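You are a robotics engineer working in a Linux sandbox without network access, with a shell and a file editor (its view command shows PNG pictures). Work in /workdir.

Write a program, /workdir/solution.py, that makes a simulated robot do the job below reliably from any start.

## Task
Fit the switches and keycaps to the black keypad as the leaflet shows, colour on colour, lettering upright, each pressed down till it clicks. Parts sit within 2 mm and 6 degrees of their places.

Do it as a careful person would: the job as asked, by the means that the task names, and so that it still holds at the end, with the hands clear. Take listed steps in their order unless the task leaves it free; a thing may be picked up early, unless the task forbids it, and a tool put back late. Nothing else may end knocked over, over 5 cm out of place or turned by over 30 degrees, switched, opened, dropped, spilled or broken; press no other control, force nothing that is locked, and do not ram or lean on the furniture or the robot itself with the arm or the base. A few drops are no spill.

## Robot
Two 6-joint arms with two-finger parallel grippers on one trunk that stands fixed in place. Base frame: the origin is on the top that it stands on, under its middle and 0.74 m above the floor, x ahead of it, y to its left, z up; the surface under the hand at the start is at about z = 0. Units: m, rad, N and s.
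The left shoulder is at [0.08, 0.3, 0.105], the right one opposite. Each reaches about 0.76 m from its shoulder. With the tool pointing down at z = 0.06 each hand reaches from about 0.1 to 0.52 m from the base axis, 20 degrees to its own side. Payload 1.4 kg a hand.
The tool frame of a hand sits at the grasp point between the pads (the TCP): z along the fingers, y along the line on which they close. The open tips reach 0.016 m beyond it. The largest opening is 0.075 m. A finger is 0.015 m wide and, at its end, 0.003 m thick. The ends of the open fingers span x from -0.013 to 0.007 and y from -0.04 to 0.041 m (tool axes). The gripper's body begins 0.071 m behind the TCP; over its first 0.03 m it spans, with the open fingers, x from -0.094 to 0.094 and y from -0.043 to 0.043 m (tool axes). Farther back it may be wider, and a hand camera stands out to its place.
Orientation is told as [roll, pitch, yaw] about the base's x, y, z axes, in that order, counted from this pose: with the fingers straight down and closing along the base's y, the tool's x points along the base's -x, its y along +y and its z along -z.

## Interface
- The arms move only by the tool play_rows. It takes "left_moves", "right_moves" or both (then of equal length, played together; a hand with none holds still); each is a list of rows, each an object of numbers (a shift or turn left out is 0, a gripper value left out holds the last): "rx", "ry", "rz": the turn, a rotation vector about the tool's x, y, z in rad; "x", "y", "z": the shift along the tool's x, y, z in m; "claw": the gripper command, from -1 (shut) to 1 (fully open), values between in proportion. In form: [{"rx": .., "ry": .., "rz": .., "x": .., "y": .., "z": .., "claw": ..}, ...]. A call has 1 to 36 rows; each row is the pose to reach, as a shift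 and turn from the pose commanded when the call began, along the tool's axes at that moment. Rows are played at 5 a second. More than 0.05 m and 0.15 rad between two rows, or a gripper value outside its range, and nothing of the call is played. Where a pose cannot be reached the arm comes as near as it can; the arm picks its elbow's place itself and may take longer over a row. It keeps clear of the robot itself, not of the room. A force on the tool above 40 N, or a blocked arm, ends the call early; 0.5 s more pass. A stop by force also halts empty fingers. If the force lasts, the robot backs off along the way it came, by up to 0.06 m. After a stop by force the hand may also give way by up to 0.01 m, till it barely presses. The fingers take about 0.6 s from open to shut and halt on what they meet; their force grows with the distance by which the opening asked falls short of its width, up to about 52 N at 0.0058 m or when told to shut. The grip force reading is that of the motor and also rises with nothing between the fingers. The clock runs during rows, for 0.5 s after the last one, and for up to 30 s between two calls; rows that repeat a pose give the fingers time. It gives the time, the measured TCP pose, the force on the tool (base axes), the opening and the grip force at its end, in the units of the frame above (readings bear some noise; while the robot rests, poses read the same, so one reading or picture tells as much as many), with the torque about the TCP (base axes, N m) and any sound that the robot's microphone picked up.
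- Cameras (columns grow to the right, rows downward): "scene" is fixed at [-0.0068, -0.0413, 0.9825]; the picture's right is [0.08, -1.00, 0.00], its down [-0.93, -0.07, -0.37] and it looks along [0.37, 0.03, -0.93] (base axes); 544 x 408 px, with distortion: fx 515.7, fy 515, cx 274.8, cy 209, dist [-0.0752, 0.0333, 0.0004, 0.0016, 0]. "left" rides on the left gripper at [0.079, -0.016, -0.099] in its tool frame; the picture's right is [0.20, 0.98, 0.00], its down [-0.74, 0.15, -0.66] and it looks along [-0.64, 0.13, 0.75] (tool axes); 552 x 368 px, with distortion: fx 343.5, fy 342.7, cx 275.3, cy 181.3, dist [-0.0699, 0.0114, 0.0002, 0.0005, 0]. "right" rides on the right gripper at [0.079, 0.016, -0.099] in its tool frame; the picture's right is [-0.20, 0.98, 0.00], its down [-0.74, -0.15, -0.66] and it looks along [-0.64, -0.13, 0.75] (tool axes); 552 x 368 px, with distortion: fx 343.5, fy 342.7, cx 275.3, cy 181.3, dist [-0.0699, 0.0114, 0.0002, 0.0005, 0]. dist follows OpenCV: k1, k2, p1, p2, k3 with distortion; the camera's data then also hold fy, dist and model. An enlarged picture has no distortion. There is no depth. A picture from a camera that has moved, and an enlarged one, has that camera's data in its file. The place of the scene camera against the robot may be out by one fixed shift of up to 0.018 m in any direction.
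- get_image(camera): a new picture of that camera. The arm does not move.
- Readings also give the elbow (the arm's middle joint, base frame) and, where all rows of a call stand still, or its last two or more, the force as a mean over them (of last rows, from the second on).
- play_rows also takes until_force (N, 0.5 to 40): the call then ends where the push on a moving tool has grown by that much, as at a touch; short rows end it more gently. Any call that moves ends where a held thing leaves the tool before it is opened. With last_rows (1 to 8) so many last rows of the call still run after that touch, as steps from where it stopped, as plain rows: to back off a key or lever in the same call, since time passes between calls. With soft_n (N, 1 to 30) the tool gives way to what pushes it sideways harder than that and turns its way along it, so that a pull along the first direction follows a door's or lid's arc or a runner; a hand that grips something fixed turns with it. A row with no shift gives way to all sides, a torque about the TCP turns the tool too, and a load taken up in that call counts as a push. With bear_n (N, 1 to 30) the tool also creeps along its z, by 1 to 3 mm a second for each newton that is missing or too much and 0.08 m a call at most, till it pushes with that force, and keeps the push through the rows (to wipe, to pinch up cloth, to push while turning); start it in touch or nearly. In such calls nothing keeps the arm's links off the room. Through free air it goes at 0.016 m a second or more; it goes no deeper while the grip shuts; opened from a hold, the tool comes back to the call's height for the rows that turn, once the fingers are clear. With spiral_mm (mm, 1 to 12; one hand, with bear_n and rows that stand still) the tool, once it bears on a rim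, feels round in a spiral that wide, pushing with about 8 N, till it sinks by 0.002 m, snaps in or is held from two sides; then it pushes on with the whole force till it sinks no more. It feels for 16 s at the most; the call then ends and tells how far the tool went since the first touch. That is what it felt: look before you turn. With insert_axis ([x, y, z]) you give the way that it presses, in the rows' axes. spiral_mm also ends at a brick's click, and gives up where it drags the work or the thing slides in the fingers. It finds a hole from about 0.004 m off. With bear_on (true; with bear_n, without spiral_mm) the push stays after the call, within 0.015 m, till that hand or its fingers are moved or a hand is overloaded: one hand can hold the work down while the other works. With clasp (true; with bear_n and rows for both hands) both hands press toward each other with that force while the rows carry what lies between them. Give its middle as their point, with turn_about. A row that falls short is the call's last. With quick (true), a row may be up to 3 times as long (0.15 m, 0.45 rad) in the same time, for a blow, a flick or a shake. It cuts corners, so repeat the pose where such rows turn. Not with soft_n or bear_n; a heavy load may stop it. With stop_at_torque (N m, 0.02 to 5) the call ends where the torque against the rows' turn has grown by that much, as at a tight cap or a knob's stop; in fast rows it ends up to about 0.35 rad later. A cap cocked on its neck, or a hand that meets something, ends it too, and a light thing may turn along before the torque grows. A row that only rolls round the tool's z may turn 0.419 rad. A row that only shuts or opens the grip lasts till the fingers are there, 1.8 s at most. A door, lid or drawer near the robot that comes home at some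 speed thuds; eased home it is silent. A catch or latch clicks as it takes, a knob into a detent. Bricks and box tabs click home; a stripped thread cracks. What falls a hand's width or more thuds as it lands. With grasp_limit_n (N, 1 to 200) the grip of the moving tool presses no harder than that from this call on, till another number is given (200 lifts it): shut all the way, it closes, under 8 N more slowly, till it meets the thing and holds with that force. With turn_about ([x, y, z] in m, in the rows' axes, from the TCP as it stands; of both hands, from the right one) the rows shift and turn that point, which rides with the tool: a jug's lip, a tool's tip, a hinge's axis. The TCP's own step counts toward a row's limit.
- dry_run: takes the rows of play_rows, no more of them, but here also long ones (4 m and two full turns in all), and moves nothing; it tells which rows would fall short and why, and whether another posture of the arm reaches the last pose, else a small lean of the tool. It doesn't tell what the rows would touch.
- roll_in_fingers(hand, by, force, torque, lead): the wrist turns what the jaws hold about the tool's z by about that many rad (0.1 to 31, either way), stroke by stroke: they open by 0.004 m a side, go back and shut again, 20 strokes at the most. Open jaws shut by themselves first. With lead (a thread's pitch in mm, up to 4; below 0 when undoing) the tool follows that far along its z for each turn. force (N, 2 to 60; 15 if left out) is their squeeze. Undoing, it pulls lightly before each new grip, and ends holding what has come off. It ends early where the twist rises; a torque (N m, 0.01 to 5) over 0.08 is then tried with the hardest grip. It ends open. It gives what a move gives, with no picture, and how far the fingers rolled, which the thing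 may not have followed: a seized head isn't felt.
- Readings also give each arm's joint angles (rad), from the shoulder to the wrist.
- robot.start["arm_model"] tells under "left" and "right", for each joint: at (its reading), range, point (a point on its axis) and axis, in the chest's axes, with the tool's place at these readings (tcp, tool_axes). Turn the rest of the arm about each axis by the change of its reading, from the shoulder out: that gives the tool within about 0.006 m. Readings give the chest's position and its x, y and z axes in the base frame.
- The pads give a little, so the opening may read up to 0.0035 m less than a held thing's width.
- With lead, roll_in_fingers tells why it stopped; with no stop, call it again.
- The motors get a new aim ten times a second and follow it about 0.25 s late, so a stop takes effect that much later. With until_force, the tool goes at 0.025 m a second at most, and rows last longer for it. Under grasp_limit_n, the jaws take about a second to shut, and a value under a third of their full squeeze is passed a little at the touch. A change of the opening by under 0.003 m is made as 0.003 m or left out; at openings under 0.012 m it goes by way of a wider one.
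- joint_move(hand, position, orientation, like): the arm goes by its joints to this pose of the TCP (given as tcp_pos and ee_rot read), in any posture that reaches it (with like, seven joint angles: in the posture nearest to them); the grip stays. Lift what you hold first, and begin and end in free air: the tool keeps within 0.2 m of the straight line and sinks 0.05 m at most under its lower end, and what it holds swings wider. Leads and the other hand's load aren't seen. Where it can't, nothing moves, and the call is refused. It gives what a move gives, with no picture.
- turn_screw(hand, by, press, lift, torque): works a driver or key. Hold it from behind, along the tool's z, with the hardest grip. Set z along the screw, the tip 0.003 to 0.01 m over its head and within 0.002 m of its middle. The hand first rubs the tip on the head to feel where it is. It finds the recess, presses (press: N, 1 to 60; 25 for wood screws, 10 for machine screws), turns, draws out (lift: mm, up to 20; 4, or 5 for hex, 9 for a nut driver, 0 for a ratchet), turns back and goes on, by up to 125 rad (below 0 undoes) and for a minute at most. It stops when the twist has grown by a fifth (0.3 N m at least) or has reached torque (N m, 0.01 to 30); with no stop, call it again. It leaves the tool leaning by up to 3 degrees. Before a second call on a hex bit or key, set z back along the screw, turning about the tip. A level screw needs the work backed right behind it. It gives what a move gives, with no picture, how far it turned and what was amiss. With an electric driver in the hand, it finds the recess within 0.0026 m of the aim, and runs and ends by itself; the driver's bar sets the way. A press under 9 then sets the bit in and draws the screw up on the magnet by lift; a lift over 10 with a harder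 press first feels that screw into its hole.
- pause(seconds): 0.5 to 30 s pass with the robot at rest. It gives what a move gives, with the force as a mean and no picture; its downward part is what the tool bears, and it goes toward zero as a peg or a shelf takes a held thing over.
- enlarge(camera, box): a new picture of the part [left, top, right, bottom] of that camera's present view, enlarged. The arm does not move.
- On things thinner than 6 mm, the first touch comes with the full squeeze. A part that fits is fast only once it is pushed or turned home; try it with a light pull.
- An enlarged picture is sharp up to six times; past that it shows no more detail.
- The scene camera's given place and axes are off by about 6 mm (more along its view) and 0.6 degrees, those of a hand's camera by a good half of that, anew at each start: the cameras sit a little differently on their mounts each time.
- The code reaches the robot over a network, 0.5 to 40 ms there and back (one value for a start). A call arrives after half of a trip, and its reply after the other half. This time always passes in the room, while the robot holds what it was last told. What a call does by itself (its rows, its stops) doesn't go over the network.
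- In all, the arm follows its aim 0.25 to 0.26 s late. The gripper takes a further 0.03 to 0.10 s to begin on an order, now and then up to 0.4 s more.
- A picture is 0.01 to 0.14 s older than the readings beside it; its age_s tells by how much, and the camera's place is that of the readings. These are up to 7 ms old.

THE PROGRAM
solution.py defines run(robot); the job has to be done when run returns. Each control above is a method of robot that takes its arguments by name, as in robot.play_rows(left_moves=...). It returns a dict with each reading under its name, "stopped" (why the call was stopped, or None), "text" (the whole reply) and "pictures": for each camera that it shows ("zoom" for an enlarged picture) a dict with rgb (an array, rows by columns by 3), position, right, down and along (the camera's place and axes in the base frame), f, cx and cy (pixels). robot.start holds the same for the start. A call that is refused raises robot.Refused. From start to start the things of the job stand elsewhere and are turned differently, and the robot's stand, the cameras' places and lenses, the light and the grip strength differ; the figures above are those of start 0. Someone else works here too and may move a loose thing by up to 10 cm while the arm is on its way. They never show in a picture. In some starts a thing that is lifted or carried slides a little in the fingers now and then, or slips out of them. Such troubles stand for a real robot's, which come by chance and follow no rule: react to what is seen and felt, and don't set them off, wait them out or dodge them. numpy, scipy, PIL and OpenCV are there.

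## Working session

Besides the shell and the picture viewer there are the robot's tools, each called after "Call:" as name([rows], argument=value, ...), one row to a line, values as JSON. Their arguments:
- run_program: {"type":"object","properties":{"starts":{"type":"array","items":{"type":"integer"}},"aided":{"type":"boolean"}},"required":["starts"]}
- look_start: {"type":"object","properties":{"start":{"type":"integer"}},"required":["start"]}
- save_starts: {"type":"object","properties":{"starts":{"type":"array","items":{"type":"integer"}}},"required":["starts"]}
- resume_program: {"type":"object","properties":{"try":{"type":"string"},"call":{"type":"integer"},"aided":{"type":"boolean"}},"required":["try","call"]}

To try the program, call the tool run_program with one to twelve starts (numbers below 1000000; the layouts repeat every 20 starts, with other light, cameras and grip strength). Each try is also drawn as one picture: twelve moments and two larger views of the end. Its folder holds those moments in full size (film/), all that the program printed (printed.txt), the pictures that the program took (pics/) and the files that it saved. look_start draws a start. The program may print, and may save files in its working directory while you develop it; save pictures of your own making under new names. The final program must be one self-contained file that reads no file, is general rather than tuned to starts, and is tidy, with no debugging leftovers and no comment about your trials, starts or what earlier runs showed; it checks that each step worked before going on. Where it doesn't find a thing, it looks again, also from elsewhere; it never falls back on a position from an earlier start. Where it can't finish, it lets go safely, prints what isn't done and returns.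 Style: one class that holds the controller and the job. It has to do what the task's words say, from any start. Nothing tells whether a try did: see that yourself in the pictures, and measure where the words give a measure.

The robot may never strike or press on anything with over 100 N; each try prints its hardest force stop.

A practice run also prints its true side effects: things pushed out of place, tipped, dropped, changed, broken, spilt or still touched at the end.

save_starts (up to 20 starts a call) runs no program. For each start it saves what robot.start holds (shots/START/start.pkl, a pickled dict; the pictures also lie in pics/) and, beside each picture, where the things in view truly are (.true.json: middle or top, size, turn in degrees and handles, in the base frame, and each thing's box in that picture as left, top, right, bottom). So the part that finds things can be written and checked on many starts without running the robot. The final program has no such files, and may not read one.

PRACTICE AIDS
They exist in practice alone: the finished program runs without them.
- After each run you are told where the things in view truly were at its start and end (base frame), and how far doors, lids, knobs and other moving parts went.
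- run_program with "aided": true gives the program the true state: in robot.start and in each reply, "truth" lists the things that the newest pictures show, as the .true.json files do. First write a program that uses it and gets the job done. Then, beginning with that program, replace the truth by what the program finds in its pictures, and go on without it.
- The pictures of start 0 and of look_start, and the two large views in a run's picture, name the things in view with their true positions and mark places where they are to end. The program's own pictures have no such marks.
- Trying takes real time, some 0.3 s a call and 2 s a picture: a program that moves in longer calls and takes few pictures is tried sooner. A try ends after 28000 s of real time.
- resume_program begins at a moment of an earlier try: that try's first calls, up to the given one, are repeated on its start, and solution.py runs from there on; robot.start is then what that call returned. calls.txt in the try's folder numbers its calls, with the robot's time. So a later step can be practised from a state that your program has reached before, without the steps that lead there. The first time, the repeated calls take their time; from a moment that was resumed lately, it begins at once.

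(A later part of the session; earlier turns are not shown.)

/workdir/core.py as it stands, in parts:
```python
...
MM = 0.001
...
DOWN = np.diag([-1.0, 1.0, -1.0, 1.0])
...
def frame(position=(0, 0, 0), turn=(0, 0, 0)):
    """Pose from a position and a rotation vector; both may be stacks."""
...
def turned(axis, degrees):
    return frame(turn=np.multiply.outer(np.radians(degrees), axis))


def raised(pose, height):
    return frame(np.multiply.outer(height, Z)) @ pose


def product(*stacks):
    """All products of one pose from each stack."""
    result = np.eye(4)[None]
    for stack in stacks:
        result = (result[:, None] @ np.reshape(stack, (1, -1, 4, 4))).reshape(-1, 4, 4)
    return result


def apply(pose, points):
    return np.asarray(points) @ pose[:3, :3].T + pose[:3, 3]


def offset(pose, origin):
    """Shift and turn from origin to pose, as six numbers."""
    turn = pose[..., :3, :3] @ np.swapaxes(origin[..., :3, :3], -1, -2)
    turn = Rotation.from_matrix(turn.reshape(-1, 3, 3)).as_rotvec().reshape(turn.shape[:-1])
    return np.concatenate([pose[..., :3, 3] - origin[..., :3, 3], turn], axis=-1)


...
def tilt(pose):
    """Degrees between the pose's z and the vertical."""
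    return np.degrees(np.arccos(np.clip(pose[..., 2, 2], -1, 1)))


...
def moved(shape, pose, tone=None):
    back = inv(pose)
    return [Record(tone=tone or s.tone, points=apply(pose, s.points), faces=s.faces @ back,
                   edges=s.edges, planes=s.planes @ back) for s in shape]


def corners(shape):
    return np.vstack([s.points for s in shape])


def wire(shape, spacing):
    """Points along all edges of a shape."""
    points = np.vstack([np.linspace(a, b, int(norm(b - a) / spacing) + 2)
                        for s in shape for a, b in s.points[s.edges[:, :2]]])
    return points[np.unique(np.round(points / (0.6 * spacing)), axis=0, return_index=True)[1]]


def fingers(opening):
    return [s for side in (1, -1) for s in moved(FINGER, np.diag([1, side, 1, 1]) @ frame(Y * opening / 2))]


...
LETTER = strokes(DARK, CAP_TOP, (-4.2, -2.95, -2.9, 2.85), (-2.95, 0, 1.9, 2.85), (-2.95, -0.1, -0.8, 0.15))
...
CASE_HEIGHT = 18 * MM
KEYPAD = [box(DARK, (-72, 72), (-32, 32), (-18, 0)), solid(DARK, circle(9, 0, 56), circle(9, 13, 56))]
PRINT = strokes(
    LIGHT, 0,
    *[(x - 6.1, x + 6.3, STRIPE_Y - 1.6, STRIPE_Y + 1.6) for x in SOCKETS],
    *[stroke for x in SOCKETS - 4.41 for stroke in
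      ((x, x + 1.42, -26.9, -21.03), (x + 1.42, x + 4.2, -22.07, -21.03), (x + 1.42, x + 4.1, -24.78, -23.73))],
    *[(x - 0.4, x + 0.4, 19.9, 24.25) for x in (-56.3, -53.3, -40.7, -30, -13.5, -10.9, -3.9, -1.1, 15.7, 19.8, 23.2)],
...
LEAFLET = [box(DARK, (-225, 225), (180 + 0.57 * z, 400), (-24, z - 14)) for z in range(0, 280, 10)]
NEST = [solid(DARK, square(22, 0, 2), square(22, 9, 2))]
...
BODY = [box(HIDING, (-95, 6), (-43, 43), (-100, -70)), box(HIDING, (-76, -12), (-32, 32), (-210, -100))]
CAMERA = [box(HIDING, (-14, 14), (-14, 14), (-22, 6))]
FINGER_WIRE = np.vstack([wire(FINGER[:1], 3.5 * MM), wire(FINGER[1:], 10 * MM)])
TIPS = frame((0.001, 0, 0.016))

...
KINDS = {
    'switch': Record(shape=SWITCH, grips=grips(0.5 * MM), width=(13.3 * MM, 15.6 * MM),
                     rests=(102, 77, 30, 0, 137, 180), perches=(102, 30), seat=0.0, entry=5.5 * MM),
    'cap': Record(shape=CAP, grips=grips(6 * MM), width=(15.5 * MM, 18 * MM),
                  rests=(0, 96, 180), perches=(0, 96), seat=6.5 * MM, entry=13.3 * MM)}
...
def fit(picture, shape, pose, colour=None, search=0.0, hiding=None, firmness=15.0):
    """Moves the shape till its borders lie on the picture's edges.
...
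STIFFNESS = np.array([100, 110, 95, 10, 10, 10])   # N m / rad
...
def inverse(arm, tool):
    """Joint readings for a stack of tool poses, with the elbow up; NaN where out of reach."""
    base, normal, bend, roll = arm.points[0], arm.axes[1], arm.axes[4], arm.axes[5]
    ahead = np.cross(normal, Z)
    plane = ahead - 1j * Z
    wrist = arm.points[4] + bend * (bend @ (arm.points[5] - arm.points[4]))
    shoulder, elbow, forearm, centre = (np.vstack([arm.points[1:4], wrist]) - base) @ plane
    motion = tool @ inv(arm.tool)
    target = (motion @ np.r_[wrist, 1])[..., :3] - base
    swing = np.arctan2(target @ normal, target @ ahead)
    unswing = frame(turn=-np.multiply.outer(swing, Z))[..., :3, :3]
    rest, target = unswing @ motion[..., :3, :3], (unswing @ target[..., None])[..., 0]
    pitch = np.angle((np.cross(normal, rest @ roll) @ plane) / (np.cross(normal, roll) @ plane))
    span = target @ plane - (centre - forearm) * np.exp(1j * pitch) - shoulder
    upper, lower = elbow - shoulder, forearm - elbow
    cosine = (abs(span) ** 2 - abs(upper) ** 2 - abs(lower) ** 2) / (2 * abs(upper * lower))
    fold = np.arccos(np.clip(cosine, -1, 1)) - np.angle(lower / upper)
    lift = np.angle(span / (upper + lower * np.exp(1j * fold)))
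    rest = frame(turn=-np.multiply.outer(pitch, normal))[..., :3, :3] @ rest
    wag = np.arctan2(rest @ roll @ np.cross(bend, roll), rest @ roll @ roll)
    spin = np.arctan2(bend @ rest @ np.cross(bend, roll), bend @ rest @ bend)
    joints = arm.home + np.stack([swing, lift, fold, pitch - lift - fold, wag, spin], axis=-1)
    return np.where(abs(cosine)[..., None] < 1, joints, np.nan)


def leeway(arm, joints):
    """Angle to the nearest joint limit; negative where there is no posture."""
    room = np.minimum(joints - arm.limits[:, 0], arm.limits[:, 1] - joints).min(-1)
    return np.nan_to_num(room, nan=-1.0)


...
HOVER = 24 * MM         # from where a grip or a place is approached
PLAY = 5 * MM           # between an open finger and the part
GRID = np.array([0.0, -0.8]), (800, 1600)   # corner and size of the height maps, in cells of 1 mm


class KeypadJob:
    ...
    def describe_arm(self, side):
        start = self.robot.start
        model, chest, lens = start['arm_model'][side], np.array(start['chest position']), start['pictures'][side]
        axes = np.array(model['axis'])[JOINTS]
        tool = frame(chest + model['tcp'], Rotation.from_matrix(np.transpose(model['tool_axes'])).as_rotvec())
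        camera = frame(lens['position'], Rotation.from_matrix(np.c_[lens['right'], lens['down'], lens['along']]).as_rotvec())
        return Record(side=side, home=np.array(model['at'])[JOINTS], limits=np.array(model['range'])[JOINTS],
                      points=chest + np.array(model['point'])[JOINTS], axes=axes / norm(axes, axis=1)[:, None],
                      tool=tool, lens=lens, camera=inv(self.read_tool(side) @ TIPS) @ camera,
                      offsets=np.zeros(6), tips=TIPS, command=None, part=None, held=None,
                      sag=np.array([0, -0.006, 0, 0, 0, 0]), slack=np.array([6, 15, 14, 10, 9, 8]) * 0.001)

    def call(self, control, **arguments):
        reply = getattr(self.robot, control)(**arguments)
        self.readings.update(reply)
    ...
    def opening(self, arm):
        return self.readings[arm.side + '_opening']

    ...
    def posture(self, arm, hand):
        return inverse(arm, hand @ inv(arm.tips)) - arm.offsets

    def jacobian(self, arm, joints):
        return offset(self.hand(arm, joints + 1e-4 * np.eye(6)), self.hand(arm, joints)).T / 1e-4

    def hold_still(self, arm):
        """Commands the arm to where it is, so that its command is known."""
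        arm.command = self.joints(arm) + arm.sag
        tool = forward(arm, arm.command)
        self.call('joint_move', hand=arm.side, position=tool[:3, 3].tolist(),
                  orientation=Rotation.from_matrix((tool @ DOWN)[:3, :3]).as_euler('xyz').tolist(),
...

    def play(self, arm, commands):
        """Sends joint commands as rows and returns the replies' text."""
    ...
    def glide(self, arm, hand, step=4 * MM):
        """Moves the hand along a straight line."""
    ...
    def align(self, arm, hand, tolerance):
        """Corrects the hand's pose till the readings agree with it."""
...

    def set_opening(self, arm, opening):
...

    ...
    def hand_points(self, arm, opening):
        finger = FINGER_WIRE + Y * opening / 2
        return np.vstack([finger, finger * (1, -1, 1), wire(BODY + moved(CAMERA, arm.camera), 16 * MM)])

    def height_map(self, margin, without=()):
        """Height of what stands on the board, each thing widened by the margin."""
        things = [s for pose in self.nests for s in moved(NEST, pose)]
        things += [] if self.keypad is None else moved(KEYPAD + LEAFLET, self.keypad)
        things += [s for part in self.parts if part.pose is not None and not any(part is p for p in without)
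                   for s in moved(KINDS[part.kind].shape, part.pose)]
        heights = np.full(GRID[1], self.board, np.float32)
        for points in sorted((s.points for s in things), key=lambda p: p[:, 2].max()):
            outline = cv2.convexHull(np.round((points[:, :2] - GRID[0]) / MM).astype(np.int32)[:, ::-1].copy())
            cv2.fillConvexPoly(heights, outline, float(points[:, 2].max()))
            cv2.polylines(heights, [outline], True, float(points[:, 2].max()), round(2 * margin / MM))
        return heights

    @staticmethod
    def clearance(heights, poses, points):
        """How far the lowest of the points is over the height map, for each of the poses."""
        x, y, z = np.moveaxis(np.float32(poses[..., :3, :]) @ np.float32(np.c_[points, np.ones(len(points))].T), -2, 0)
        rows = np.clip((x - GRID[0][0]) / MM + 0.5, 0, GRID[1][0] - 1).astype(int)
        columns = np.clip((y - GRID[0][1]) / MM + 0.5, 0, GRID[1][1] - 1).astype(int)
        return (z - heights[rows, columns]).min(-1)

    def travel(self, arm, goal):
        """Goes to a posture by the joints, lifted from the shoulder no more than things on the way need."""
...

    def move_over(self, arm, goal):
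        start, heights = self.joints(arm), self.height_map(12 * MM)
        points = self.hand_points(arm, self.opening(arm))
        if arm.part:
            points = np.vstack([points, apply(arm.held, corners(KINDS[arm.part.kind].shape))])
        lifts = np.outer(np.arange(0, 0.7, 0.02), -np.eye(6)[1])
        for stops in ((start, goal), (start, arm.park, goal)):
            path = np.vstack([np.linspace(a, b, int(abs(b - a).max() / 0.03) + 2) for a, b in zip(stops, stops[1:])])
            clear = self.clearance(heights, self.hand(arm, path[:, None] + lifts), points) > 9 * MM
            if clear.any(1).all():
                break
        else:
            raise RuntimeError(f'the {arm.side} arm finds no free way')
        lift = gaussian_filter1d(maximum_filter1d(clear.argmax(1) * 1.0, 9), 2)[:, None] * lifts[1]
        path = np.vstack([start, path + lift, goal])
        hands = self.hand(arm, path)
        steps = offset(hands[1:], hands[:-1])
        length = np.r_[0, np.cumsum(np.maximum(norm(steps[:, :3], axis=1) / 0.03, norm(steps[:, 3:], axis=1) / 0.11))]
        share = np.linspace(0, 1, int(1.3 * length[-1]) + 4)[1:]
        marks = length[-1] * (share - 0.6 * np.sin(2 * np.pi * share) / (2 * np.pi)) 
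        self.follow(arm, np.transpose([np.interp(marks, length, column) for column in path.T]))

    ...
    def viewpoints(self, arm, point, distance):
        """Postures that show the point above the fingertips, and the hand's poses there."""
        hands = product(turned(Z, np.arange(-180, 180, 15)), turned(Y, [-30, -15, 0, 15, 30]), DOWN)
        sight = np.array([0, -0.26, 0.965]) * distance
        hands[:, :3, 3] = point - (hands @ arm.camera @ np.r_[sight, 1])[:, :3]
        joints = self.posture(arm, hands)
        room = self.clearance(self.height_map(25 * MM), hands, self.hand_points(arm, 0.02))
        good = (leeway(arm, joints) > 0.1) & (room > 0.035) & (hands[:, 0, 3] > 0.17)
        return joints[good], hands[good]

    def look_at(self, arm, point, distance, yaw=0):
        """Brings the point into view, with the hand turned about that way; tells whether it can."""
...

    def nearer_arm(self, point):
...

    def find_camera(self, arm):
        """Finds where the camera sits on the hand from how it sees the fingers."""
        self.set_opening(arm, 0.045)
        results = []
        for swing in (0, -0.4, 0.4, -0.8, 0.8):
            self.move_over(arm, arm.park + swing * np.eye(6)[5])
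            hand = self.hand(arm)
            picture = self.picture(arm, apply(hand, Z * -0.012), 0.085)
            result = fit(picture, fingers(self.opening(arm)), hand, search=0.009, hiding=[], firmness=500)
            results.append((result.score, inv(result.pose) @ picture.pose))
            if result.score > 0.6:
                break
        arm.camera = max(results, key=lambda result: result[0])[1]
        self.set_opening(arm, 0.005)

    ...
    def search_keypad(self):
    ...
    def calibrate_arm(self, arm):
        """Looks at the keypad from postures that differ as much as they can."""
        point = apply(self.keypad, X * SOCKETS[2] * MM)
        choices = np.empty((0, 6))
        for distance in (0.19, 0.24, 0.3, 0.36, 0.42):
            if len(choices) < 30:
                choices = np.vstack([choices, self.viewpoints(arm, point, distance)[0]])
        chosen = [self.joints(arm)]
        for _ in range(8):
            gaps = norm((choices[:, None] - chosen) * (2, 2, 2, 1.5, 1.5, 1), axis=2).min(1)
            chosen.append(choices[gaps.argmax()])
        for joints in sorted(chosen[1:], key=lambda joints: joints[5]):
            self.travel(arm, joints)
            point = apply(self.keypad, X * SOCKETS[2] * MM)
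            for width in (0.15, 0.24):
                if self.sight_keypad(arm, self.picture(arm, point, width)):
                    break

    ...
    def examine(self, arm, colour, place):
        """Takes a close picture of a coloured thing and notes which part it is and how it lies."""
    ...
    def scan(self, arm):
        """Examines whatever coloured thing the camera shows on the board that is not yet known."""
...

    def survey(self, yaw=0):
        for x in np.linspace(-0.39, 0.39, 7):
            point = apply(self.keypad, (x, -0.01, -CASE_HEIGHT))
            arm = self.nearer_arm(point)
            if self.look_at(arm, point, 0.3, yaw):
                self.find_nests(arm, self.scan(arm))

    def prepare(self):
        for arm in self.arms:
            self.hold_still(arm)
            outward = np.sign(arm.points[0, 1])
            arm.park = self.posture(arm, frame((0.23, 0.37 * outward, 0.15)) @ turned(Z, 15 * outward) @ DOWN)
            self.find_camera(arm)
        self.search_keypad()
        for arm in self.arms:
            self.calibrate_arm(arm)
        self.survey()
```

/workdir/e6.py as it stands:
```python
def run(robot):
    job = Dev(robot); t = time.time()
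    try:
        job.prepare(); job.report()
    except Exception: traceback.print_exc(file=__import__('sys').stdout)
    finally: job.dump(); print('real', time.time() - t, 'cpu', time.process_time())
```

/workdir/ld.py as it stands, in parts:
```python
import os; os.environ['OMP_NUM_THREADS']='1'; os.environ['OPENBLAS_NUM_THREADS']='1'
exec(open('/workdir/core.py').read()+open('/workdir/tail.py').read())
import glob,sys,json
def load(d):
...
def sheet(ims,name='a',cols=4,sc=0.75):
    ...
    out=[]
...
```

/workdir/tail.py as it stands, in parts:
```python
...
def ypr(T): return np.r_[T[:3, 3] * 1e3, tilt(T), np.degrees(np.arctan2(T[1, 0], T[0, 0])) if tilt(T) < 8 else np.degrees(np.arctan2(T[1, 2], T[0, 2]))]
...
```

View /workdir/v/a.png

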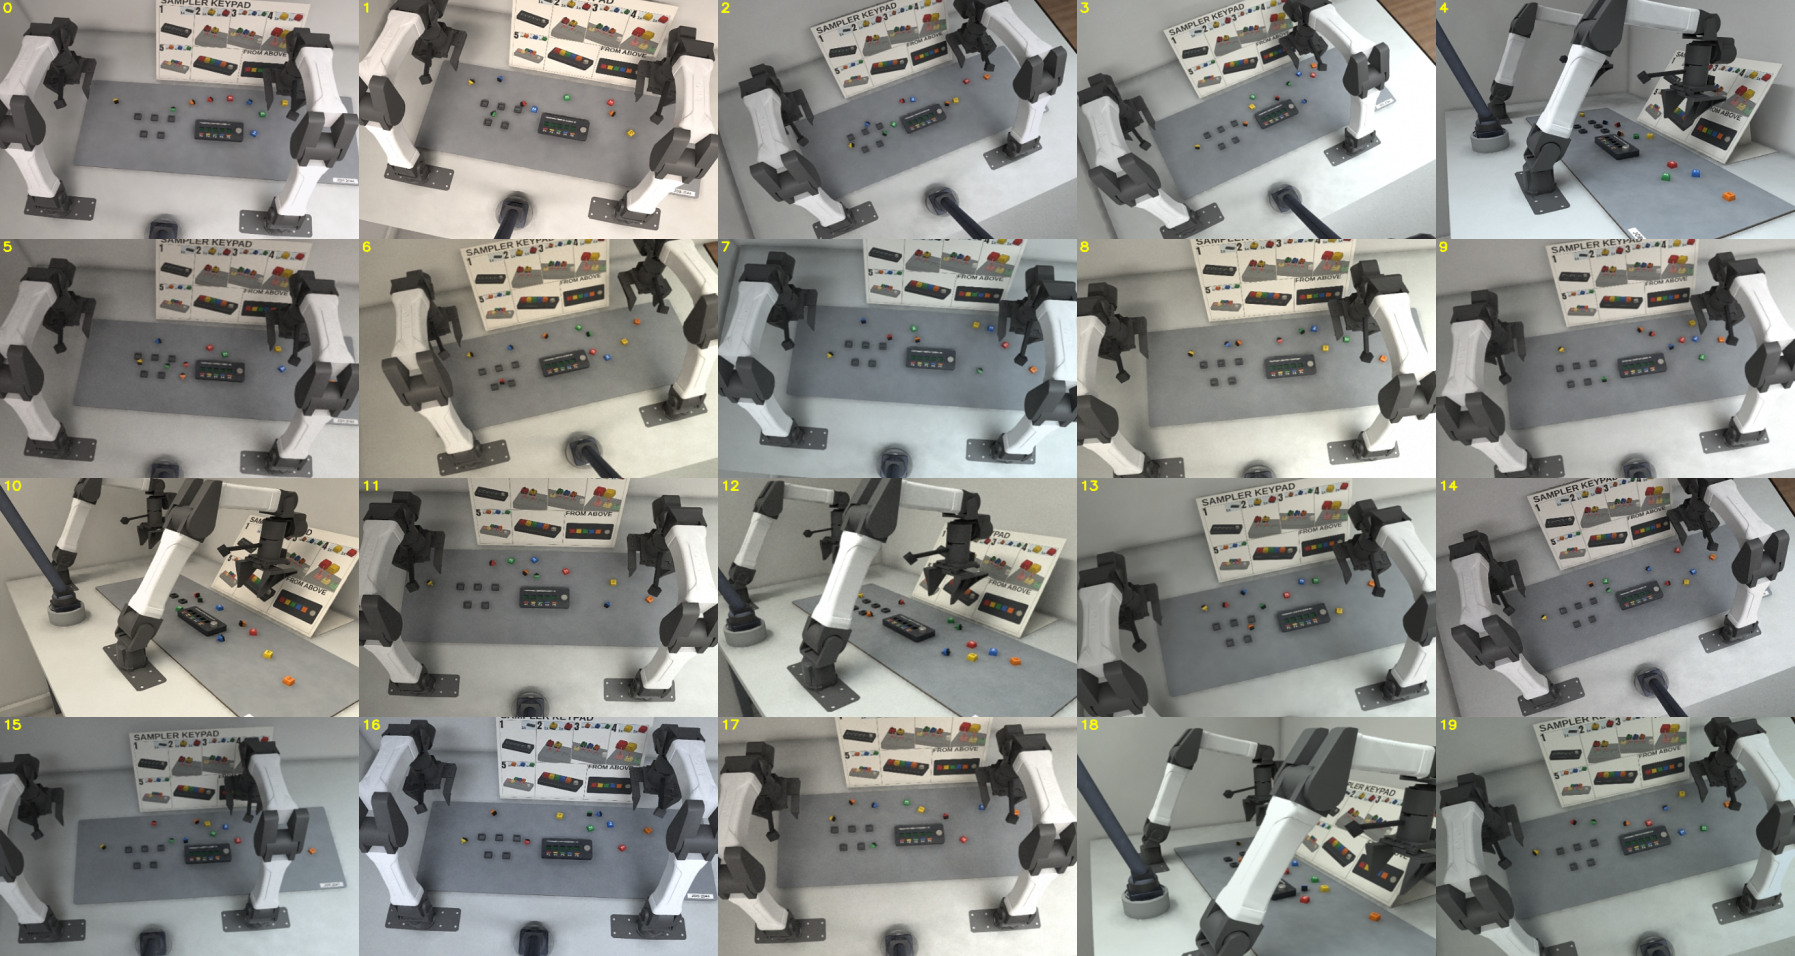

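```bash
cd /workdir
python3 - <<'E'
s=open('/workdir/core.py').read()
def rep(a,b):
    global s
    assert s.count(a)==1,(s.count(a),a); s=s.replace(a,b)
rep("np.stack([swing, lift,","np.stack([swing * arm.axes[0, 2], lift,")
rep("""PLAY = 5 * MM           # between an open finger and the part
GRID = np.array([0.0, -0.8]), (800, 1600)   # corner and size of the height maps, in cells of 1 mm
""","""PLAY = 4 * MM           # between an open finger and the part
REGRIP = 4.0            # the cost of one more grip, against those of awkward ones
AREA = np.array([(0.09, -0.72), (0.64, 0.48)])   # corners of the area that the hands keep to
""")
rep("""    def height_map(self, margin, without=()):
        \"\"\"Height of what stands on the board, each thing widened by the margin.\"\"\"
        things = [s for pose in self.nests for s in moved(NEST, pose)]
        things += [] if self.keypad is None else moved(KEYPAD + LEAFLET, self.keypad)
        things += [s for part in self.parts if part.pose is not None and not any(part is p for p in without)
                   for s in moved(KINDS[part.kind].shape, part.pose)]
        heights = np.full(GRID[1], self.board, np.float32)
        for points in sorted((s.points for s in things), key=lambda p: p[:, 2].max()):
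            outline = cv2.convexHull(np.round((points[:, :2] - GRID[0]) / MM).astype(np.int32)[:, ::-1].copy())
            cv2.fillConvexPoly(heights, outline, float(points[:, 2].max()))
            cv2.polylines(heights, [outline], True, float(points[:, 2].max()), round(2 * margin / MM))
        return heights
""","""    def height_map(self, arm, margin, without=()):
        \"\"\"Height of what is in the arm's way, in cells of 1 mm, each thing widened by the margin.\"\"\"
        things = [s.points for pose in self.nests for s in moved(NEST, pose)]
        things += [] if self.keypad is None else [s.points for s in moved(KEYPAD + LEAFLET, self.keypad)]
        things += [apply(part.pose, corners(KINDS[part.kind].shape)) for part in self.parts
                   if part.pose is not None and part.name not in without]
        things += [apply(self.hand(other, other.park), self.hand_points(other, 0.11))
                   for other in self.arms if other is not arm]
        heights = np.full(np.round((AREA[1] - AREA[0]) / MM).astype(int), self.board, np.float32)
        for points in sorted(things, key=lambda points: points[:, 2].max()):
            outline = cv2.convexHull(np.round((points[:, :2] - AREA[0]) / MM).astype(np.int32)[:, ::-1].copy())
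            cv2.fillConvexPoly(heights, outline, float(points[:, 2].max()))
            cv2.polylines(heights, [outline], True, float(points[:, 2].max()), round(2 * margin / MM))
        heights[[0, -1]] = heights[:, [0, -1]] = 1.0
        return heights
""")
rep("""        \"\"\"How far the lowest of the points is over the height map, for each of the poses.\"\"\"
        x, y, z = np.moveaxis(np.float32(poses[..., :3, :]) @ np.float32(np.c_[points, np.ones(len(points))].T), -2, 0)
        rows = np.clip((x - GRID[0][0]) / MM + 0.5, 0, GRID[1][0] - 1).astype(int)
        columns = np.clip((y - GRID[0][1]) / MM + 0.5, 0, GRID[1][1] - 1).astype(int)
        return (z - heights[rows, columns]).min(-1)
""","""        \"\"\"Least height of the points over the map at each pose; those far from the fingertips count lower.\"\"\"
        cells = np.float32((frame(np.r_[MM / 2 - AREA[0], 0]) @ poses)[..., :3, :] / MM)
        x, y, z = np.moveaxis(cells @ np.float32(np.c_[points, np.ones(len(points))].T), -2, 0)
        below = heights[x.astype(np.int32).clip(0, len(heights) - 1), y.astype(np.int32).clip(0, len(heights.T) - 1)]
        return (z * MM - below - np.float32(0.03 * norm(points, axis=1))).min(-1)
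""")
rep("self.height_map(12 * MM)","self.height_map(arm, 12 * MM)")
rep("self.height_map(25 * MM)","self.height_map(arm, 25 * MM)")
rep("self.hand_points(arm, 0.02))\n        good = (leeway(arm, joints) > 0.1) & (room > 0.035) & (hands[:, 0, 3] > 0.17)","self.hand_points(arm, 0.075))\n        good = (leeway(arm, joints) > 0.1) & (room > 0.035) & (hands[:, 0, 3] > 0.17)")
rep("""        return np.vstack([finger, finger * (1, -1, 1), wire(BODY + moved(CAMERA, arm.camera), 16 * MM)])""",
"""        return np.vstack([finger, finger * (1, -1, 1), BODY_WIRE, apply(arm.camera, corners(CAMERA))])""")
rep("TIPS = frame(","BODY_WIRE = np.vstack([wire(BODY[:1], 25 * MM), corners(BODY[1:])])\nTIPS = frame(")
rep("""        for arm in self.arms:
            self.hold_still(arm)
            outward = np.sign(arm.points[0, 1])
            arm.park = self.posture(arm, frame((0.23, 0.37 * outward, 0.15)) @ turned(Z, 15 * outward) @ DOWN)
            self.find_camera(arm)
        self.search_keypad()
        for arm in self.arms:
            self.calibrate_arm(arm)
        self.survey()
""","""        for arm in self.arms:
            self.hold_still(arm)
            self.find_camera(arm)
        self.search_keypad()
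        for arm in self.arms:
            self.calibrate_arm(arm)
        self.survey()
""")
rep("""        return Record(side=side, home""","""        arm = Record(side=side, home""")
rep("""slack=np.array([6, 15, 14, 10, 9, 8]) * 0.001)
""","""slack=np.array([6, 15, 14, 10, 9, 8]) * 0.001)
        arm.park = self.posture(arm, frame((0.24, 1.15 * arm.points[0, 1], 0.14)) @ DOWN)
        return arm
""")
rep("for swing in (0, -0.4, 0.4, -0.8, 0.8):\n            self.move_over(arm, arm.park + swing * np.eye(6)[5])","for yaw in (0, -25, 25):\n            self.move_over(arm, self.posture(arm, self.hand(arm, arm.park) @ turned(Z, yaw)))")
rep("""        chosen = [self.joints(arm)]
""","""        self.set_opening(arm, 0.075)
        chosen = [self.joints(arm)]
""")
rep("""    def survey(self, yaw=0):
""","""    def survey(self, yaw=0):
        for arm in self.arms:
            self.set_opening(arm, 0.005)
""")
a=s.index("    def prepare(self):")
new='''    def locate(self, part):
        """Makes sure that the part's pose is known, looking round from other sides till it is."""
        for yaw in (0, 50, -50, 90):
            if part.pose is None:
                self.survey(yaw)
            elif part.kind == 'cap' and tilt(part.pose) < 45 and not part.lettered:
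                place, part.pose = part.pose[:3, 3], None
                arm = self.nearer_arm(place)
                if self.look_at(arm, place, 0.2, yaw):
                    self.examine(arm, part.colour, place)
            else:
                return
        if part.pose is None:
            raise RuntimeError('it was not found')

    def measure_held(self, arm):
        """Measures how the part sits in the fingers."""
        part, hand = arm.part, self.hand(arm)
        shape = KINDS[part.kind].shape + (LETTER if part.lettered else [])
        picture = self.picture(arm, apply(hand @ arm.held, 0.003 * Z), 0.045)
        best = Record(score=0.0)
        for lean in (0, -10, 10, -22, 22):
            result = fit(picture, shape, hand @ turned(Y, lean) @ arm.held, part.colour, search=0.004)
            best = result if result.score > best.score else best
            if best.score > 0.7:
                break
        if best.score < 0.4:
            raise RuntimeError('it is not seen in the fingers')
        arm.held = inv(hand) @ best.pose

    def measure_keypad(self, arm, place):
        """The keypad's pose as seen from here, which takes in what the calibration misses."""
        picture = self.picture(arm, place, 0.11)
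        hiding = picture.hand + [s for part in self.parts if part.seated for s in moved(KINDS[part.kind].shape, part.pose)]
        if arm.part:
            hiding += moved(KINDS[arm.part.kind].shape, self.hand(arm) @ arm.held)
        result = fit(picture, PRINT, self.keypad, search=0.004, hiding=hiding, firmness=100)
        if result.score < 0.5:
            raise RuntimeError('the keypad is not seen where it should be')
        return result.pose

    # ------------------------------------------------------------ choosing grips and places

    def grip_costs(self, arm, part, poses, hands, without):
        """How awkward it is to hold the part at each pose by each grip; infinite where it cannot be done."""
        hands = poses[:, None] @ hands
        costs = np.full(hands.shape[:2], np.inf)
        index = np.argwhere((hands[..., 2, 2] < -0.6) & (abs(hands[..., 2, 1]) < 0.4))
        hands = hands[tuple(index.T)]
        room = leeway(arm, self.posture(arm, raised(hands, [[0], [HOVER]]))).min(0)
        index, hands, room = index[room > 0.04], hands[room > 0.04], room[room > 0.04]
        points = self.hand_points(arm, KINDS[part.kind].width[1] + 2 * PLAY)
        near, far = (self.clearance(self.height_map(arm, margin, without), hands, points) for margin in (MM, 6 * MM))
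        costs[tuple(index.T)] = (np.interp(room, (0.04, 0.2), (2, 0)) + 1.5 * (far < MM) + 1 + hands[:, 2, 2]
                                 + np.interp(near, (-6 * MM, MM, 1.5 * MM, 3 * MM), (200, 40, 1.5, 0), left=np.inf))
        return costs

    def goals(self, part, keypad):
        """The poses in which the part is home."""
        home = keypad @ frame((self.sockets[part.colour], 0, KINDS[part.kind].seat))
        return home @ turned(Z, [0, 90, 180, 270] if part.kind == 'switch' else [0])

    def seat_costs(self, arm, part, hands):
        """Like grip_costs at the goals, where the fingers must close across the row and stand nearly upright."""
        goals = self.goals(part, self.keypad)
        costs = self.grip_costs(arm, part, goals, hands, [p.name for p in self.parts if p.seated or p is part])
        placed = inv(self.keypad) @ goals[:, None] @ hands
        lean = 180 - tilt(placed)
        return np.where((abs(placed[..., 1, 1]) > 0.9) & (lean < 24) & (costs < 10), costs + lean / 12, np.inf)

    def perches(self, part):
        """Poses on free places of the board in which the part may be put down."""
        heights = self.height_map(None, 30 * MM, [part.name])
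        across, along = np.meshgrid(np.arange(-0.36, 0.37, 0.01), np.arange(-0.1, 0.11, 0.01))
        places = apply(self.keypad, np.c_[across.ravel(), along.ravel(), np.full(along.size, -CASE_HEIGHT)])
        places = places[self.clearance(heights, frame(places), np.zeros((1, 3))) > -MM]
        chosen = {norm(places[:, :2] - (0.26, y), axis=1).argmin() for y in np.arange(-0.36, 0.25, 0.09)}
        kind = KINDS[part.kind]
        rests = [raised(pose, -apply(pose, corners(kind.shape))[:, 2].min()) for pose in turned(Y, kind.perches)]
        return product(frame(places[sorted(chosen)]), turned(Z, np.arange(0, 360, 30)), rests)

    def plan(self, part):
        """The cost of getting the part home from each grip of each arm, and from each perch."""
        kind, perches = KINDS[part.kind], self.perches(part)
        finish = np.array([self.seat_costs(arm, part, kind.grips.poses).min(0) for arm in self.arms])
        holds = np.array([self.grip_costs(arm, part, perches, kind.grips.poses, [part.name]) for arm in self.arms])
        detour = 3 * sum(norm(perches[:, :3, 3] - pose[:3, 3], axis=1) for pose in (part.pose, self.keypad))
        from_grip = finish
        for _ in range(4):
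            from_perch = REGRIP + detour + (holds + kind.grips.costs + from_grip[:, None]).min((0, 2))
            from_grip = np.minimum(finish, (holds + from_perch[:, None]).min(1))
        return Record(perches=perches, from_perch=from_perch, from_grip=from_grip)

    def choose_grip(self, part, plan):
        """The arm and the hand's pose that take the part best."""
        grips = KINDS[part.kind].grips
        hands = part.pose @ grips.poses
        costs = plan.from_grip + grips.costs + [
            self.grip_costs(arm, part, part.pose[None], grips.poses, [part.name])[0]
            + 0.7 * (norm(offset(raised(hands, HOVER), self.hand(arm)) / np.repeat([0.012, 0.06], 3), axis=1) > 1)
            for arm in self.arms]
        if not costs.min() < 45:
            raise RuntimeError('no grip on it leads to its socket')
        arm, grip = np.unravel_index(costs.argmin(), costs.shape)
        return self.arms[arm], hands[grip]

    # ------------------------------------------------------------ handling the parts

    def pick_up(self, part, plan):
        """Grips and lifts the part and returns the arm that holds it."""
        narrow, wide = KINDS[part.kind].width
        arm, hand = self.choose_grip(part, plan)
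        for _ in range(3):
            self.set_opening(arm, wide + 2 * PLAY)
            self.travel(arm, self.posture(arm, raised(hand, HOVER)))
            place, part.pose = apply(part.pose, 0.003 * Z), None
            if self.examine(arm, part.colour, place) is not part:
                self.scan(arm)
            if part.pose is None:
                raise RuntimeError('it is no longer where it was')
            arm, hand = self.choose_grip(part, plan)
            error = offset(raised(hand, HOVER), self.hand(arm))
            if norm(error[:3]) < 0.012 and norm(error[3:]) < 0.12:
                break
        else:
            raise RuntimeError('the hand did not come over it')
        self.glide(arm, raised(hand, HOVER - 0.008))
        self.glide(arm, hand)
        self.align(arm, hand, 0.7 * MM)
        self.set_opening(arm, 0)
        pose, part.pose = part.pose, None
        if not narrow - 3.5 * MM < self.opening(arm) < wide + 1.5 * MM:
            raise RuntimeError('the fingers did not close on it')
        arm.part, arm.held = part, inv(self.hand(arm)) @ pose
        self.glide(arm, raised(hand, HOVER))
        self.measure_held(arm)
        return arm

    def let_go(self, arm):
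        """Takes the push off the part, opens the fingers and lifts them clear."""
        part, hand = arm.part, self.hand(arm)
        self.play(arm, [self.joints(arm) + arm.sag])
        self.set_opening(arm, KINDS[part.kind].width[1] + 2 * PLAY)
        part.pose, arm.part = hand @ arm.held, None
        self.glide(arm, raised(hand, HOVER))

    def put_down(self, arm, plan):
        """Sets the part on the perch from which it gets home best."""
        part = arm.part
        costs = plan.from_perch + self.grip_costs(arm, part, plan.perches, inv(arm.held)[None], [part.name])[:, 0]
        if np.isinf(costs.min()):
            raise RuntimeError('there is no place to put it down')
        pose = plan.perches[costs.argmin()]
        self.travel(arm, self.posture(arm, raised(pose @ inv(arm.held), HOVER)))
        self.measure_held(arm)
        hand = pose @ inv(arm.held)
        self.glide(arm, raised(hand, 4 * MM))
        self.align(arm, raised(hand, 4 * MM), 1.2 * MM)
        self.glide(arm, raised(hand, -2.5 * MM), step=MM)
        self.let_go(arm)
        place, part.pose = apply(part.pose, 0.003 * Z), None
        self.examine(arm, part.colour, place)

    def press(self, arm, hand):
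        """Pushes straight down to that pose, harder and harder, and tells whether something clicked."""
        joints = self.posture(arm, hand)
        yielding = self.jacobian(arm, joints).T @ np.r_[-Z, np.cross(arm.held[:3, 3] @ hand[:3, :3].T, -Z)] / STIFFNESS
        for low, high in ((0, 8), (8, 16), (16, 24), (24, 32)):
            if 'click' in self.play(arm, joints + arm.sag + np.outer(np.linspace(low, high, 4), yielding)):
                return True
        return False

    def seat(self, arm):
        """Lines the part up over its socket and presses it home."""
        part = arm.part
        kind = KINDS[part.kind]
        index = self.seat_costs(arm, part, inv(arm.held)[None]).argmin()
        goal, above = self.goals(part, self.keypad)[index], kind.entry - kind.seat + 2 * MM
        self.travel(arm, self.posture(arm, raised(goal @ inv(arm.held), HOVER)))
        for look in range(4):
            self.measure_held(arm)
            goal = self.goals(part, self.measure_keypad(arm, goal[:3, 3]))[index]
            hand = goal @ inv(arm.held)
            error = offset(raised(goal, above), self.hand(arm) @ arm.held)
            if norm(error[:2]) < 0.5 * MM and abs(error[2]) < 1.5 * MM and norm(error[3:]) < 0.025:
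                break
            self.glide(arm, raised(hand, above))
            self.align(arm, raised(hand, above), 0.4 * MM)
        self.glide(arm, hand, step=MM)
        clicked = self.press(arm, hand)
        self.let_go(arm)
        part.seated = clicked

    def fit_part(self, part):
        """Takes the part through as many grips as it needs."""
        for _ in range(5):
            self.locate(part)
            plan = self.plan(part)
            arm = self.pick_up(part, plan)
            if (part.lettered or part.kind == 'switch') and self.seat_costs(arm, part, inv(arm.held)[None]).min() < np.inf:
                return self.seat(arm)
            self.put_down(arm, plan)

'''
s=s[:a]+new+s[a:]
open('/workdir/core.py','w').write(s)
E
cat core.py tail.py e6.py > solution.py
```

```text
(no output)
```

Call:
run_program(starts=[5])

```text
start 5: the program ran to its end; ended at 146 s after 95 calls; force stops 0; side effects: none; picture: runs/014_start5/film.png
truly, at the start (base frame, m): red key switch middle [0.36, -0.028, 0.013], turned -166.0 degrees; red keycap middle [0.43, -0.096, 0.012], turned -49.0 degrees; yellow key switch middle [0.358, 0.111, 0.014], turned -2.0 degrees; yellow keycap middle [0.443, -0.306, 0.012], turned -73.0 degrees; green key switch middle [0.349, 0.028, 0.013], turned 168.0 degrees; green keycap middle [0.409, -0.143, 0.012], turned 113.0 degrees; blue key switch middle [0.44, 0.064, 0.013], turned 108.0 degrees; blue keycap middle [0.371, -0.318, 0.012], turned 131.0 degrees; orange key switch middle [0.319, -0.021, 0.013], turned -172.0 degrees; orange keycap middle [0.333, -0.467, 0.012], turned 36.0 degrees; keypad case middle [0.345, -0.13, 0.022], turned -90.0 degrees; grey job board middle [0.355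, -0.13, 0.008], turned -90.0 degrees; keypad leaflet middle [0.63, -0.127, 0.133], turned -89.0 degrees
truly, at the end (base frame, m): red key switch middle [0.36, -0.028, 0.013], turned -166.0 degrees; red keycap middle [0.43, -0.096, 0.012], turned -49.0 degrees; yellow key switch middle [0.358, 0.111, 0.014], turned -2.0 degrees; yellow keycap middle [0.443, -0.306, 0.012], turned -73.0 degrees; green key switch middle [0.349, 0.028, 0.013], turned 168.0 degrees; green keycap middle [0.409, -0.143, 0.012], turned 113.0 degrees; blue key switch middle [0.44, 0.064, 0.013], turned 108.0 degrees; blue keycap middle [0.371, -0.318, 0.012], turned 131.0 degrees; orange key switch middle [0.319, -0.021, 0.013], turned -172.0 degrees; orange keycap middle [0.333, -0.467, 0.012], turned 36.0 degrees; keypad case middle [0.345, -0.13, 0.022], turned -90.0 degrees; grey job board middle [0.355, -0.13, 0.008], turned -90.0 degrees
right views 9 rms [0.7  0.41 0.41 0.42 0.28 0.26] off [-0.44  0.04  0.7  -0.48  1.73 -1.99] tips [ 0.12 -0.51 -1.1  -0.02  0.12 -0.09] slack [ 7.01 16.41 17.34 13.34 15.1  15.61] sag [-0.17 -0.73 -1.68 -0.68 -0.76 -0.62]
left views 8 rms [0.53 0.7  1.21 0.34 0.44 0.24] off [ 1.6   0.33  0.68 -3.53  0.75 -1.45] tips [ 0.14 -0.71  0.54 -0.13  0.05  0.15] slack [ 6.85 15.78 14.48 13.11 14.25 14.64] sag [-0.66 -2.7  -0.43 -0.5   2.03  1.84]
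keypad [ 346.   -138.16   23.83    0.    -91.87] ['red', 'yellow', 'green', 'blue', 'orange']
nests [[-0.2543, 0.0335, -0.0269], [-0.2023, 0.0338, -0.0274], [-0.1733, -0.0307, -0.024], [-0.2252, -0.0298, -0.0239], [-0.1463, 0.0311, -0.0253]]
red switch [ 363.44  -34.47    7.3   101.16 -168.62] False
yellow switch [361.81 107.42   5.26  91.46  -4.07] False
green switch [355.79  18.87   5.31  99.75 165.08] False
blue switch [446.73  55.56   3.51 100.92 106.7 ] False
orange switch [ 321.37  -26.9     7.89  101.1  -174.87] False
red cap [ 424.68 -105.99   -0.89    1.38   36.96] False
yellow cap [ 434.39 -312.08    5.53    0.37   14.25] False
green cap [ 406.07 -151.13    5.96    0.76   20.33] False
blue cap [ 364.53 -325.28    5.04    0.38   38.22] False
orange cap [ 323.58 -473.64    5.37    0.72   33.01] False
real 109.71919918060303 cpu 17.067560203
```

```bash
cd /workdir && python3 - <<'E'
exec(open('ld.py').read())
D=load('014'); ims=best(D,[n for n in D['pics'] if n>62]); print(len(ims)); sheet(ims[:25],cols=5,sc=0.7)
for f in D['fits']:
    if f[0]>62 and f[3]: print(f[0],f[3],len(f[1]),'%.2f'%f[5].score,ypr(f[2]),ypr(f[5].pose))
E
```

```text
27
63 red 7 0.89 [ 370.96  -39.08   -0.38  102.   -168.  ] [ 363.44  -34.47    7.3   101.16 -168.62]
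63 red 7 0.89 [375.2  -42.44  -5.16 102.   180.  ] [ 363.45  -34.49    7.28  101.15 -168.7 ]
63 red 7 0.14 [385.6  -49.65 -18.63  77.   180.  ] [ 382.98  -47.96  -15.22   79.94 -179.84]
63 red 7 0.89 [ 365.08  -34.44    5.97  102.   -156.  ] [ 363.41  -34.45    7.33  101.17 -168.53]
63 red 1 0.49 [ 436.59  -78.74  -69.76   96.   -168.  ] [ 440.46  -79.9   -73.81   98.68 -166.44]
63 red 1 0.22 [438.92 -81.22 -72.1   96.   180.  ] [ 438.24  -80.41  -70.38  101.16 -177.05]
63 red 1 0.21 [437.65 -81.58 -71.06  96.   168.  ] [439.87 -82.62 -72.65 100.28 170.99]
63 red 1 0.17 [428.06 -77.21 -69.42  96.   -36.  ] [424.25 -74.29 -64.09  96.34 -34.46]
64 red 7 0.54 [385.94 -77.31  35.43  30.   132.  ] [381.37 -73.92  39.5   32.12 126.32]
64 red 7 0.40 [388.57 -79.69  33.02  30.   120.  ] [383.09 -75.44  38.4   37.78 121.66]
64 red 7 0.33 [387.93 -79.04  35.24  77.   132.  ] [378.9  -71.94  43.28  75.05 135.55]
64 red 7 0.35 [386.6  -78.78  35.99  77.   120.  ] [378.63 -73.14  42.39  71.25 120.12]
64 red 1 0.79 [ 431.7  -110.95   -6.63    0.     36.  ] [ 423.56 -105.08    0.04    0.58   38.22]
64 red 1 0.55 [ 441.18 -116.02  -11.22   96.    -60.  ] [ 437.23 -113.27   -7.47   98.56  -59.25]
64 red 1 0.62 [ 430.29 -110.23    4.21  180.     36.  ] [ 422.76 -105.42   10.63  179.09 -125.09]
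64 red 1 0.80 [ 436.72 -114.65  -10.8     0.     24.  ] [ 424.68 -105.99   -0.89    1.38   36.96]
65 green 7 0.79 [371.48  12.67 -11.63 102.   168.  ] [355.79  18.87   5.31  99.75 165.08]
65 green 7 0.43 [370.49  12.57 -10.68 102.   156.  ] [366.9   14.42  -6.46 101.53 159.99]
65 green 7 0.38 [382.25   8.21 -26.1   77.   156.  ] [379.92   9.17 -23.75  77.54 162.41]
65 green 7 0.39 [384.63   7.52 -28.79  77.   168.  ] [381.74   8.53 -25.89  75.79 166.45]
65 green 1 0.50 [427.36  -8.96 -72.94  96.   156.  ] [417.01  -4.79 -62.44  95.4  161.33]
65 green 1 0.30 [434.93  -8.33 -89.04  96.   -60.  ] [438.59  -9.52 -93.19  93.02 -62.81]
65 green 1 0.48 [429.19  -8.77 -74.57  96.   168.  ] [431.45 -10.16 -77.43  98.27 167.26]
65 green 1 0.34 [432.4   -6.49 -85.11  96.   -72.  ] [435.5   -7.62 -90.26  95.76 -73.37]
66 orange 7 0.88 [325.85 -30.5    2.09 102.   180.  ] [ 321.38  -26.91    7.88  101.09 -174.91]
66 orange 7 0.89 [ 322.56  -27.11    6.87  102.   -168.  ] [ 321.37  -26.9     7.89  101.1  -174.87]
66 orange 7 0.23 [336.82 -39.45 -15.42  77.   180.  ] [ 338.6   -41.19  -17.45   82.52 -176.1 ]
66 orange 7 0.11 [336.01 -39.61 -14.6   77.   168.  ] [335.01 -38.52 -12.49  80.28 169.74]
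66 orange 1 0.40 [377.58 -67.34 -65.56  96.   180.  ] [ 376.56  -65.35  -63.82  100.76 -174.61]
66 orange 1 0.22 [376.84 -67.95 -64.94  96.   168.  ] [380.43 -70.1  -68.97 100.05 170.77]
66 orange 1 0.42 [ 374.33  -64.01  -61.46   96.   -168.  ] [ 383.13  -69.38  -72.91   98.25 -172.65]
66 orange 1 0.13 [372.4 -67.3 -70.1   0.   60. ] [370.87 -65.78 -67.64   3.17  60.21]
76 yellow 7 0.38 [ 393.53 -266.5    40.36   30.     96.  ] [ 398.25 -271.     37.64   35.47   95.87]
76 yellow 7 0.40 [ 394.94 -267.73   39.49   30.    108.  ] [ 398.92 -271.07   37.5    35.26  107.45]
76 yellow 7 0.42 [ 395.76 -268.21   40.48   77.    120.  ] [ 395.97 -266.48   41.61   74.47  119.8 ]
76 yellow 7 0.20 [ 396.49 -270.02   39.75   77.    108.  ] [ 392.19 -263.69   43.94   75.08  108.5 ]
76 yellow 1 0.79 [ 443.66 -322.55   -1.61    0.     12.  ] [ 434.39 -312.08    5.53    0.37   14.25]
76 yellow 1 0.72 [ 445.33 -324.5    -2.96    0.      0.  ] [ 435.73 -313.79    4.44    2.74    9.77]
76 yellow 1 0.78 [ 437.27 -315.36    3.31    0.     24.  ] [ 433.77 -311.31    6.02    0.19   15.07]
76 yellow 1 0.60 [ 442.9  -321.84    9.03  180.     12.  ] [ 433.86 -312.23   16.05  179.38  -99.6 ]
77 green 7 0.29 [ 369.93 -128.25   40.93   30.    120.  ] [ 359.54 -121.3    50.15   30.45  122.46]
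77 green 7 0.33 [ 366.66 -126.59   43.29   30.    108.  ] [ 355.43 -119.13   53.24   31.59  109.13]
77 green 7 0.18 [ 367.54 -125.23   43.28   30.   -168.  ] [ 358.36 -119.9    51.08   24.24 -173.88]
77 green 7 0.32 [ 369.24 -127.45   41.6    30.    132.  ] [ 360.38 -121.27   49.89   32.1   133.04]
77 green 1 0.68 [ 418.07 -158.75   -4.02    0.     24.  ] [ 405.83 -150.91    6.18    0.06   21.26]
77 green 1 0.69 [ 420.05 -160.12   -5.79    0.     12.  ] [ 406.07 -151.13    5.96    0.76   20.33]
77 green 1 0.53 [ 417.64 -158.63    5.86  180.     24.  ] [ 404.67 -150.46   17.07  179.71  -80.91]
77 green 1 0.55 [ 418.75 -159.31    5.02  180.     12.  ] [ 405.47 -150.66   16.56  177.91 -129.28]
82 blue 7 0.51 [ 337.28 -299.17   36.41   30.    132.  ] [ 330.32 -292.76   43.89   35.27  126.13]
82 blue 7 0.30 [ 339.78 -302.06   35.27   77.    120.  ] [ 328.44 -290.67   46.91   72.32  125.57]
82 blue 7 0.54 [ 339.84 -301.82   33.78   30.    120.  ] [ 330.86 -293.63   43.13   34.81  116.51]
82 blue 7 0.41 [ 339.04 -301.02   36.18   77.    132.  ] [ 328.54 -290.78   47.22   77.78  134.52]
82 blue 1 0.82 [ 372.15 -332.4    -2.44    0.     36.  ] [ 364.53 -325.28    5.04    0.38   38.22]
82 blue 1 0.55 [ 378.58 -337.43   -6.24   96.    -60.  ] [ 374.   -333.22   -1.46   96.59  -59.36]
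82 blue 1 0.57 [ 375.09 -335.25   -3.14   96.    -48.  ] [ 371.3  -332.19    0.77  100.15  -46.75]
82 blue 1 0.54 [ 381.79 -343.38   -4.65   96.    120.  ] [ 379.82 -341.92   -2.5    94.14  123.25]
88 orange 7 0.66 [ 301.37 -445.54   36.18   30.    120.  ] [ 292.94 -434.86   46.52   30.1   118.84]
88 orange 7 0.39 [ 301.58 -446.16   37.26   77.    120.  ] [ 293.28 -435.21   47.99   76.91  121.11]
88 orange 7 0.40 [ 300.69 -444.74   38.48   77.    132.  ] [ 293.46 -435.63   47.68   77.44  126.89]
88 orange 7 0.57 [ 299.87 -443.76   37.89   30.    132.  ] [ 293.04 -434.95   46.42   30.8   139.22]
88 orange 1 0.85 [ 325.91 -476.48    2.69    0.     36.  ] [ 322.94 -472.78    6.12    0.58   33.42]
88 orange 1 0.66 [ 330.19 -482.23   -0.68   96.    -48.  ] [ 327.98 -479.59    2.54  100.65  -51.12]
88 orange 1 0.57 [ 331.35 -483.     -1.68   96.    -60.  ] [ 329.85 -480.75    0.71   97.96  -63.64]
88 orange 1 0.85 [ 331.92 -483.96   -4.58    0.     24.  ] [ 323.58 -473.64    5.37    0.72   33.01]
```

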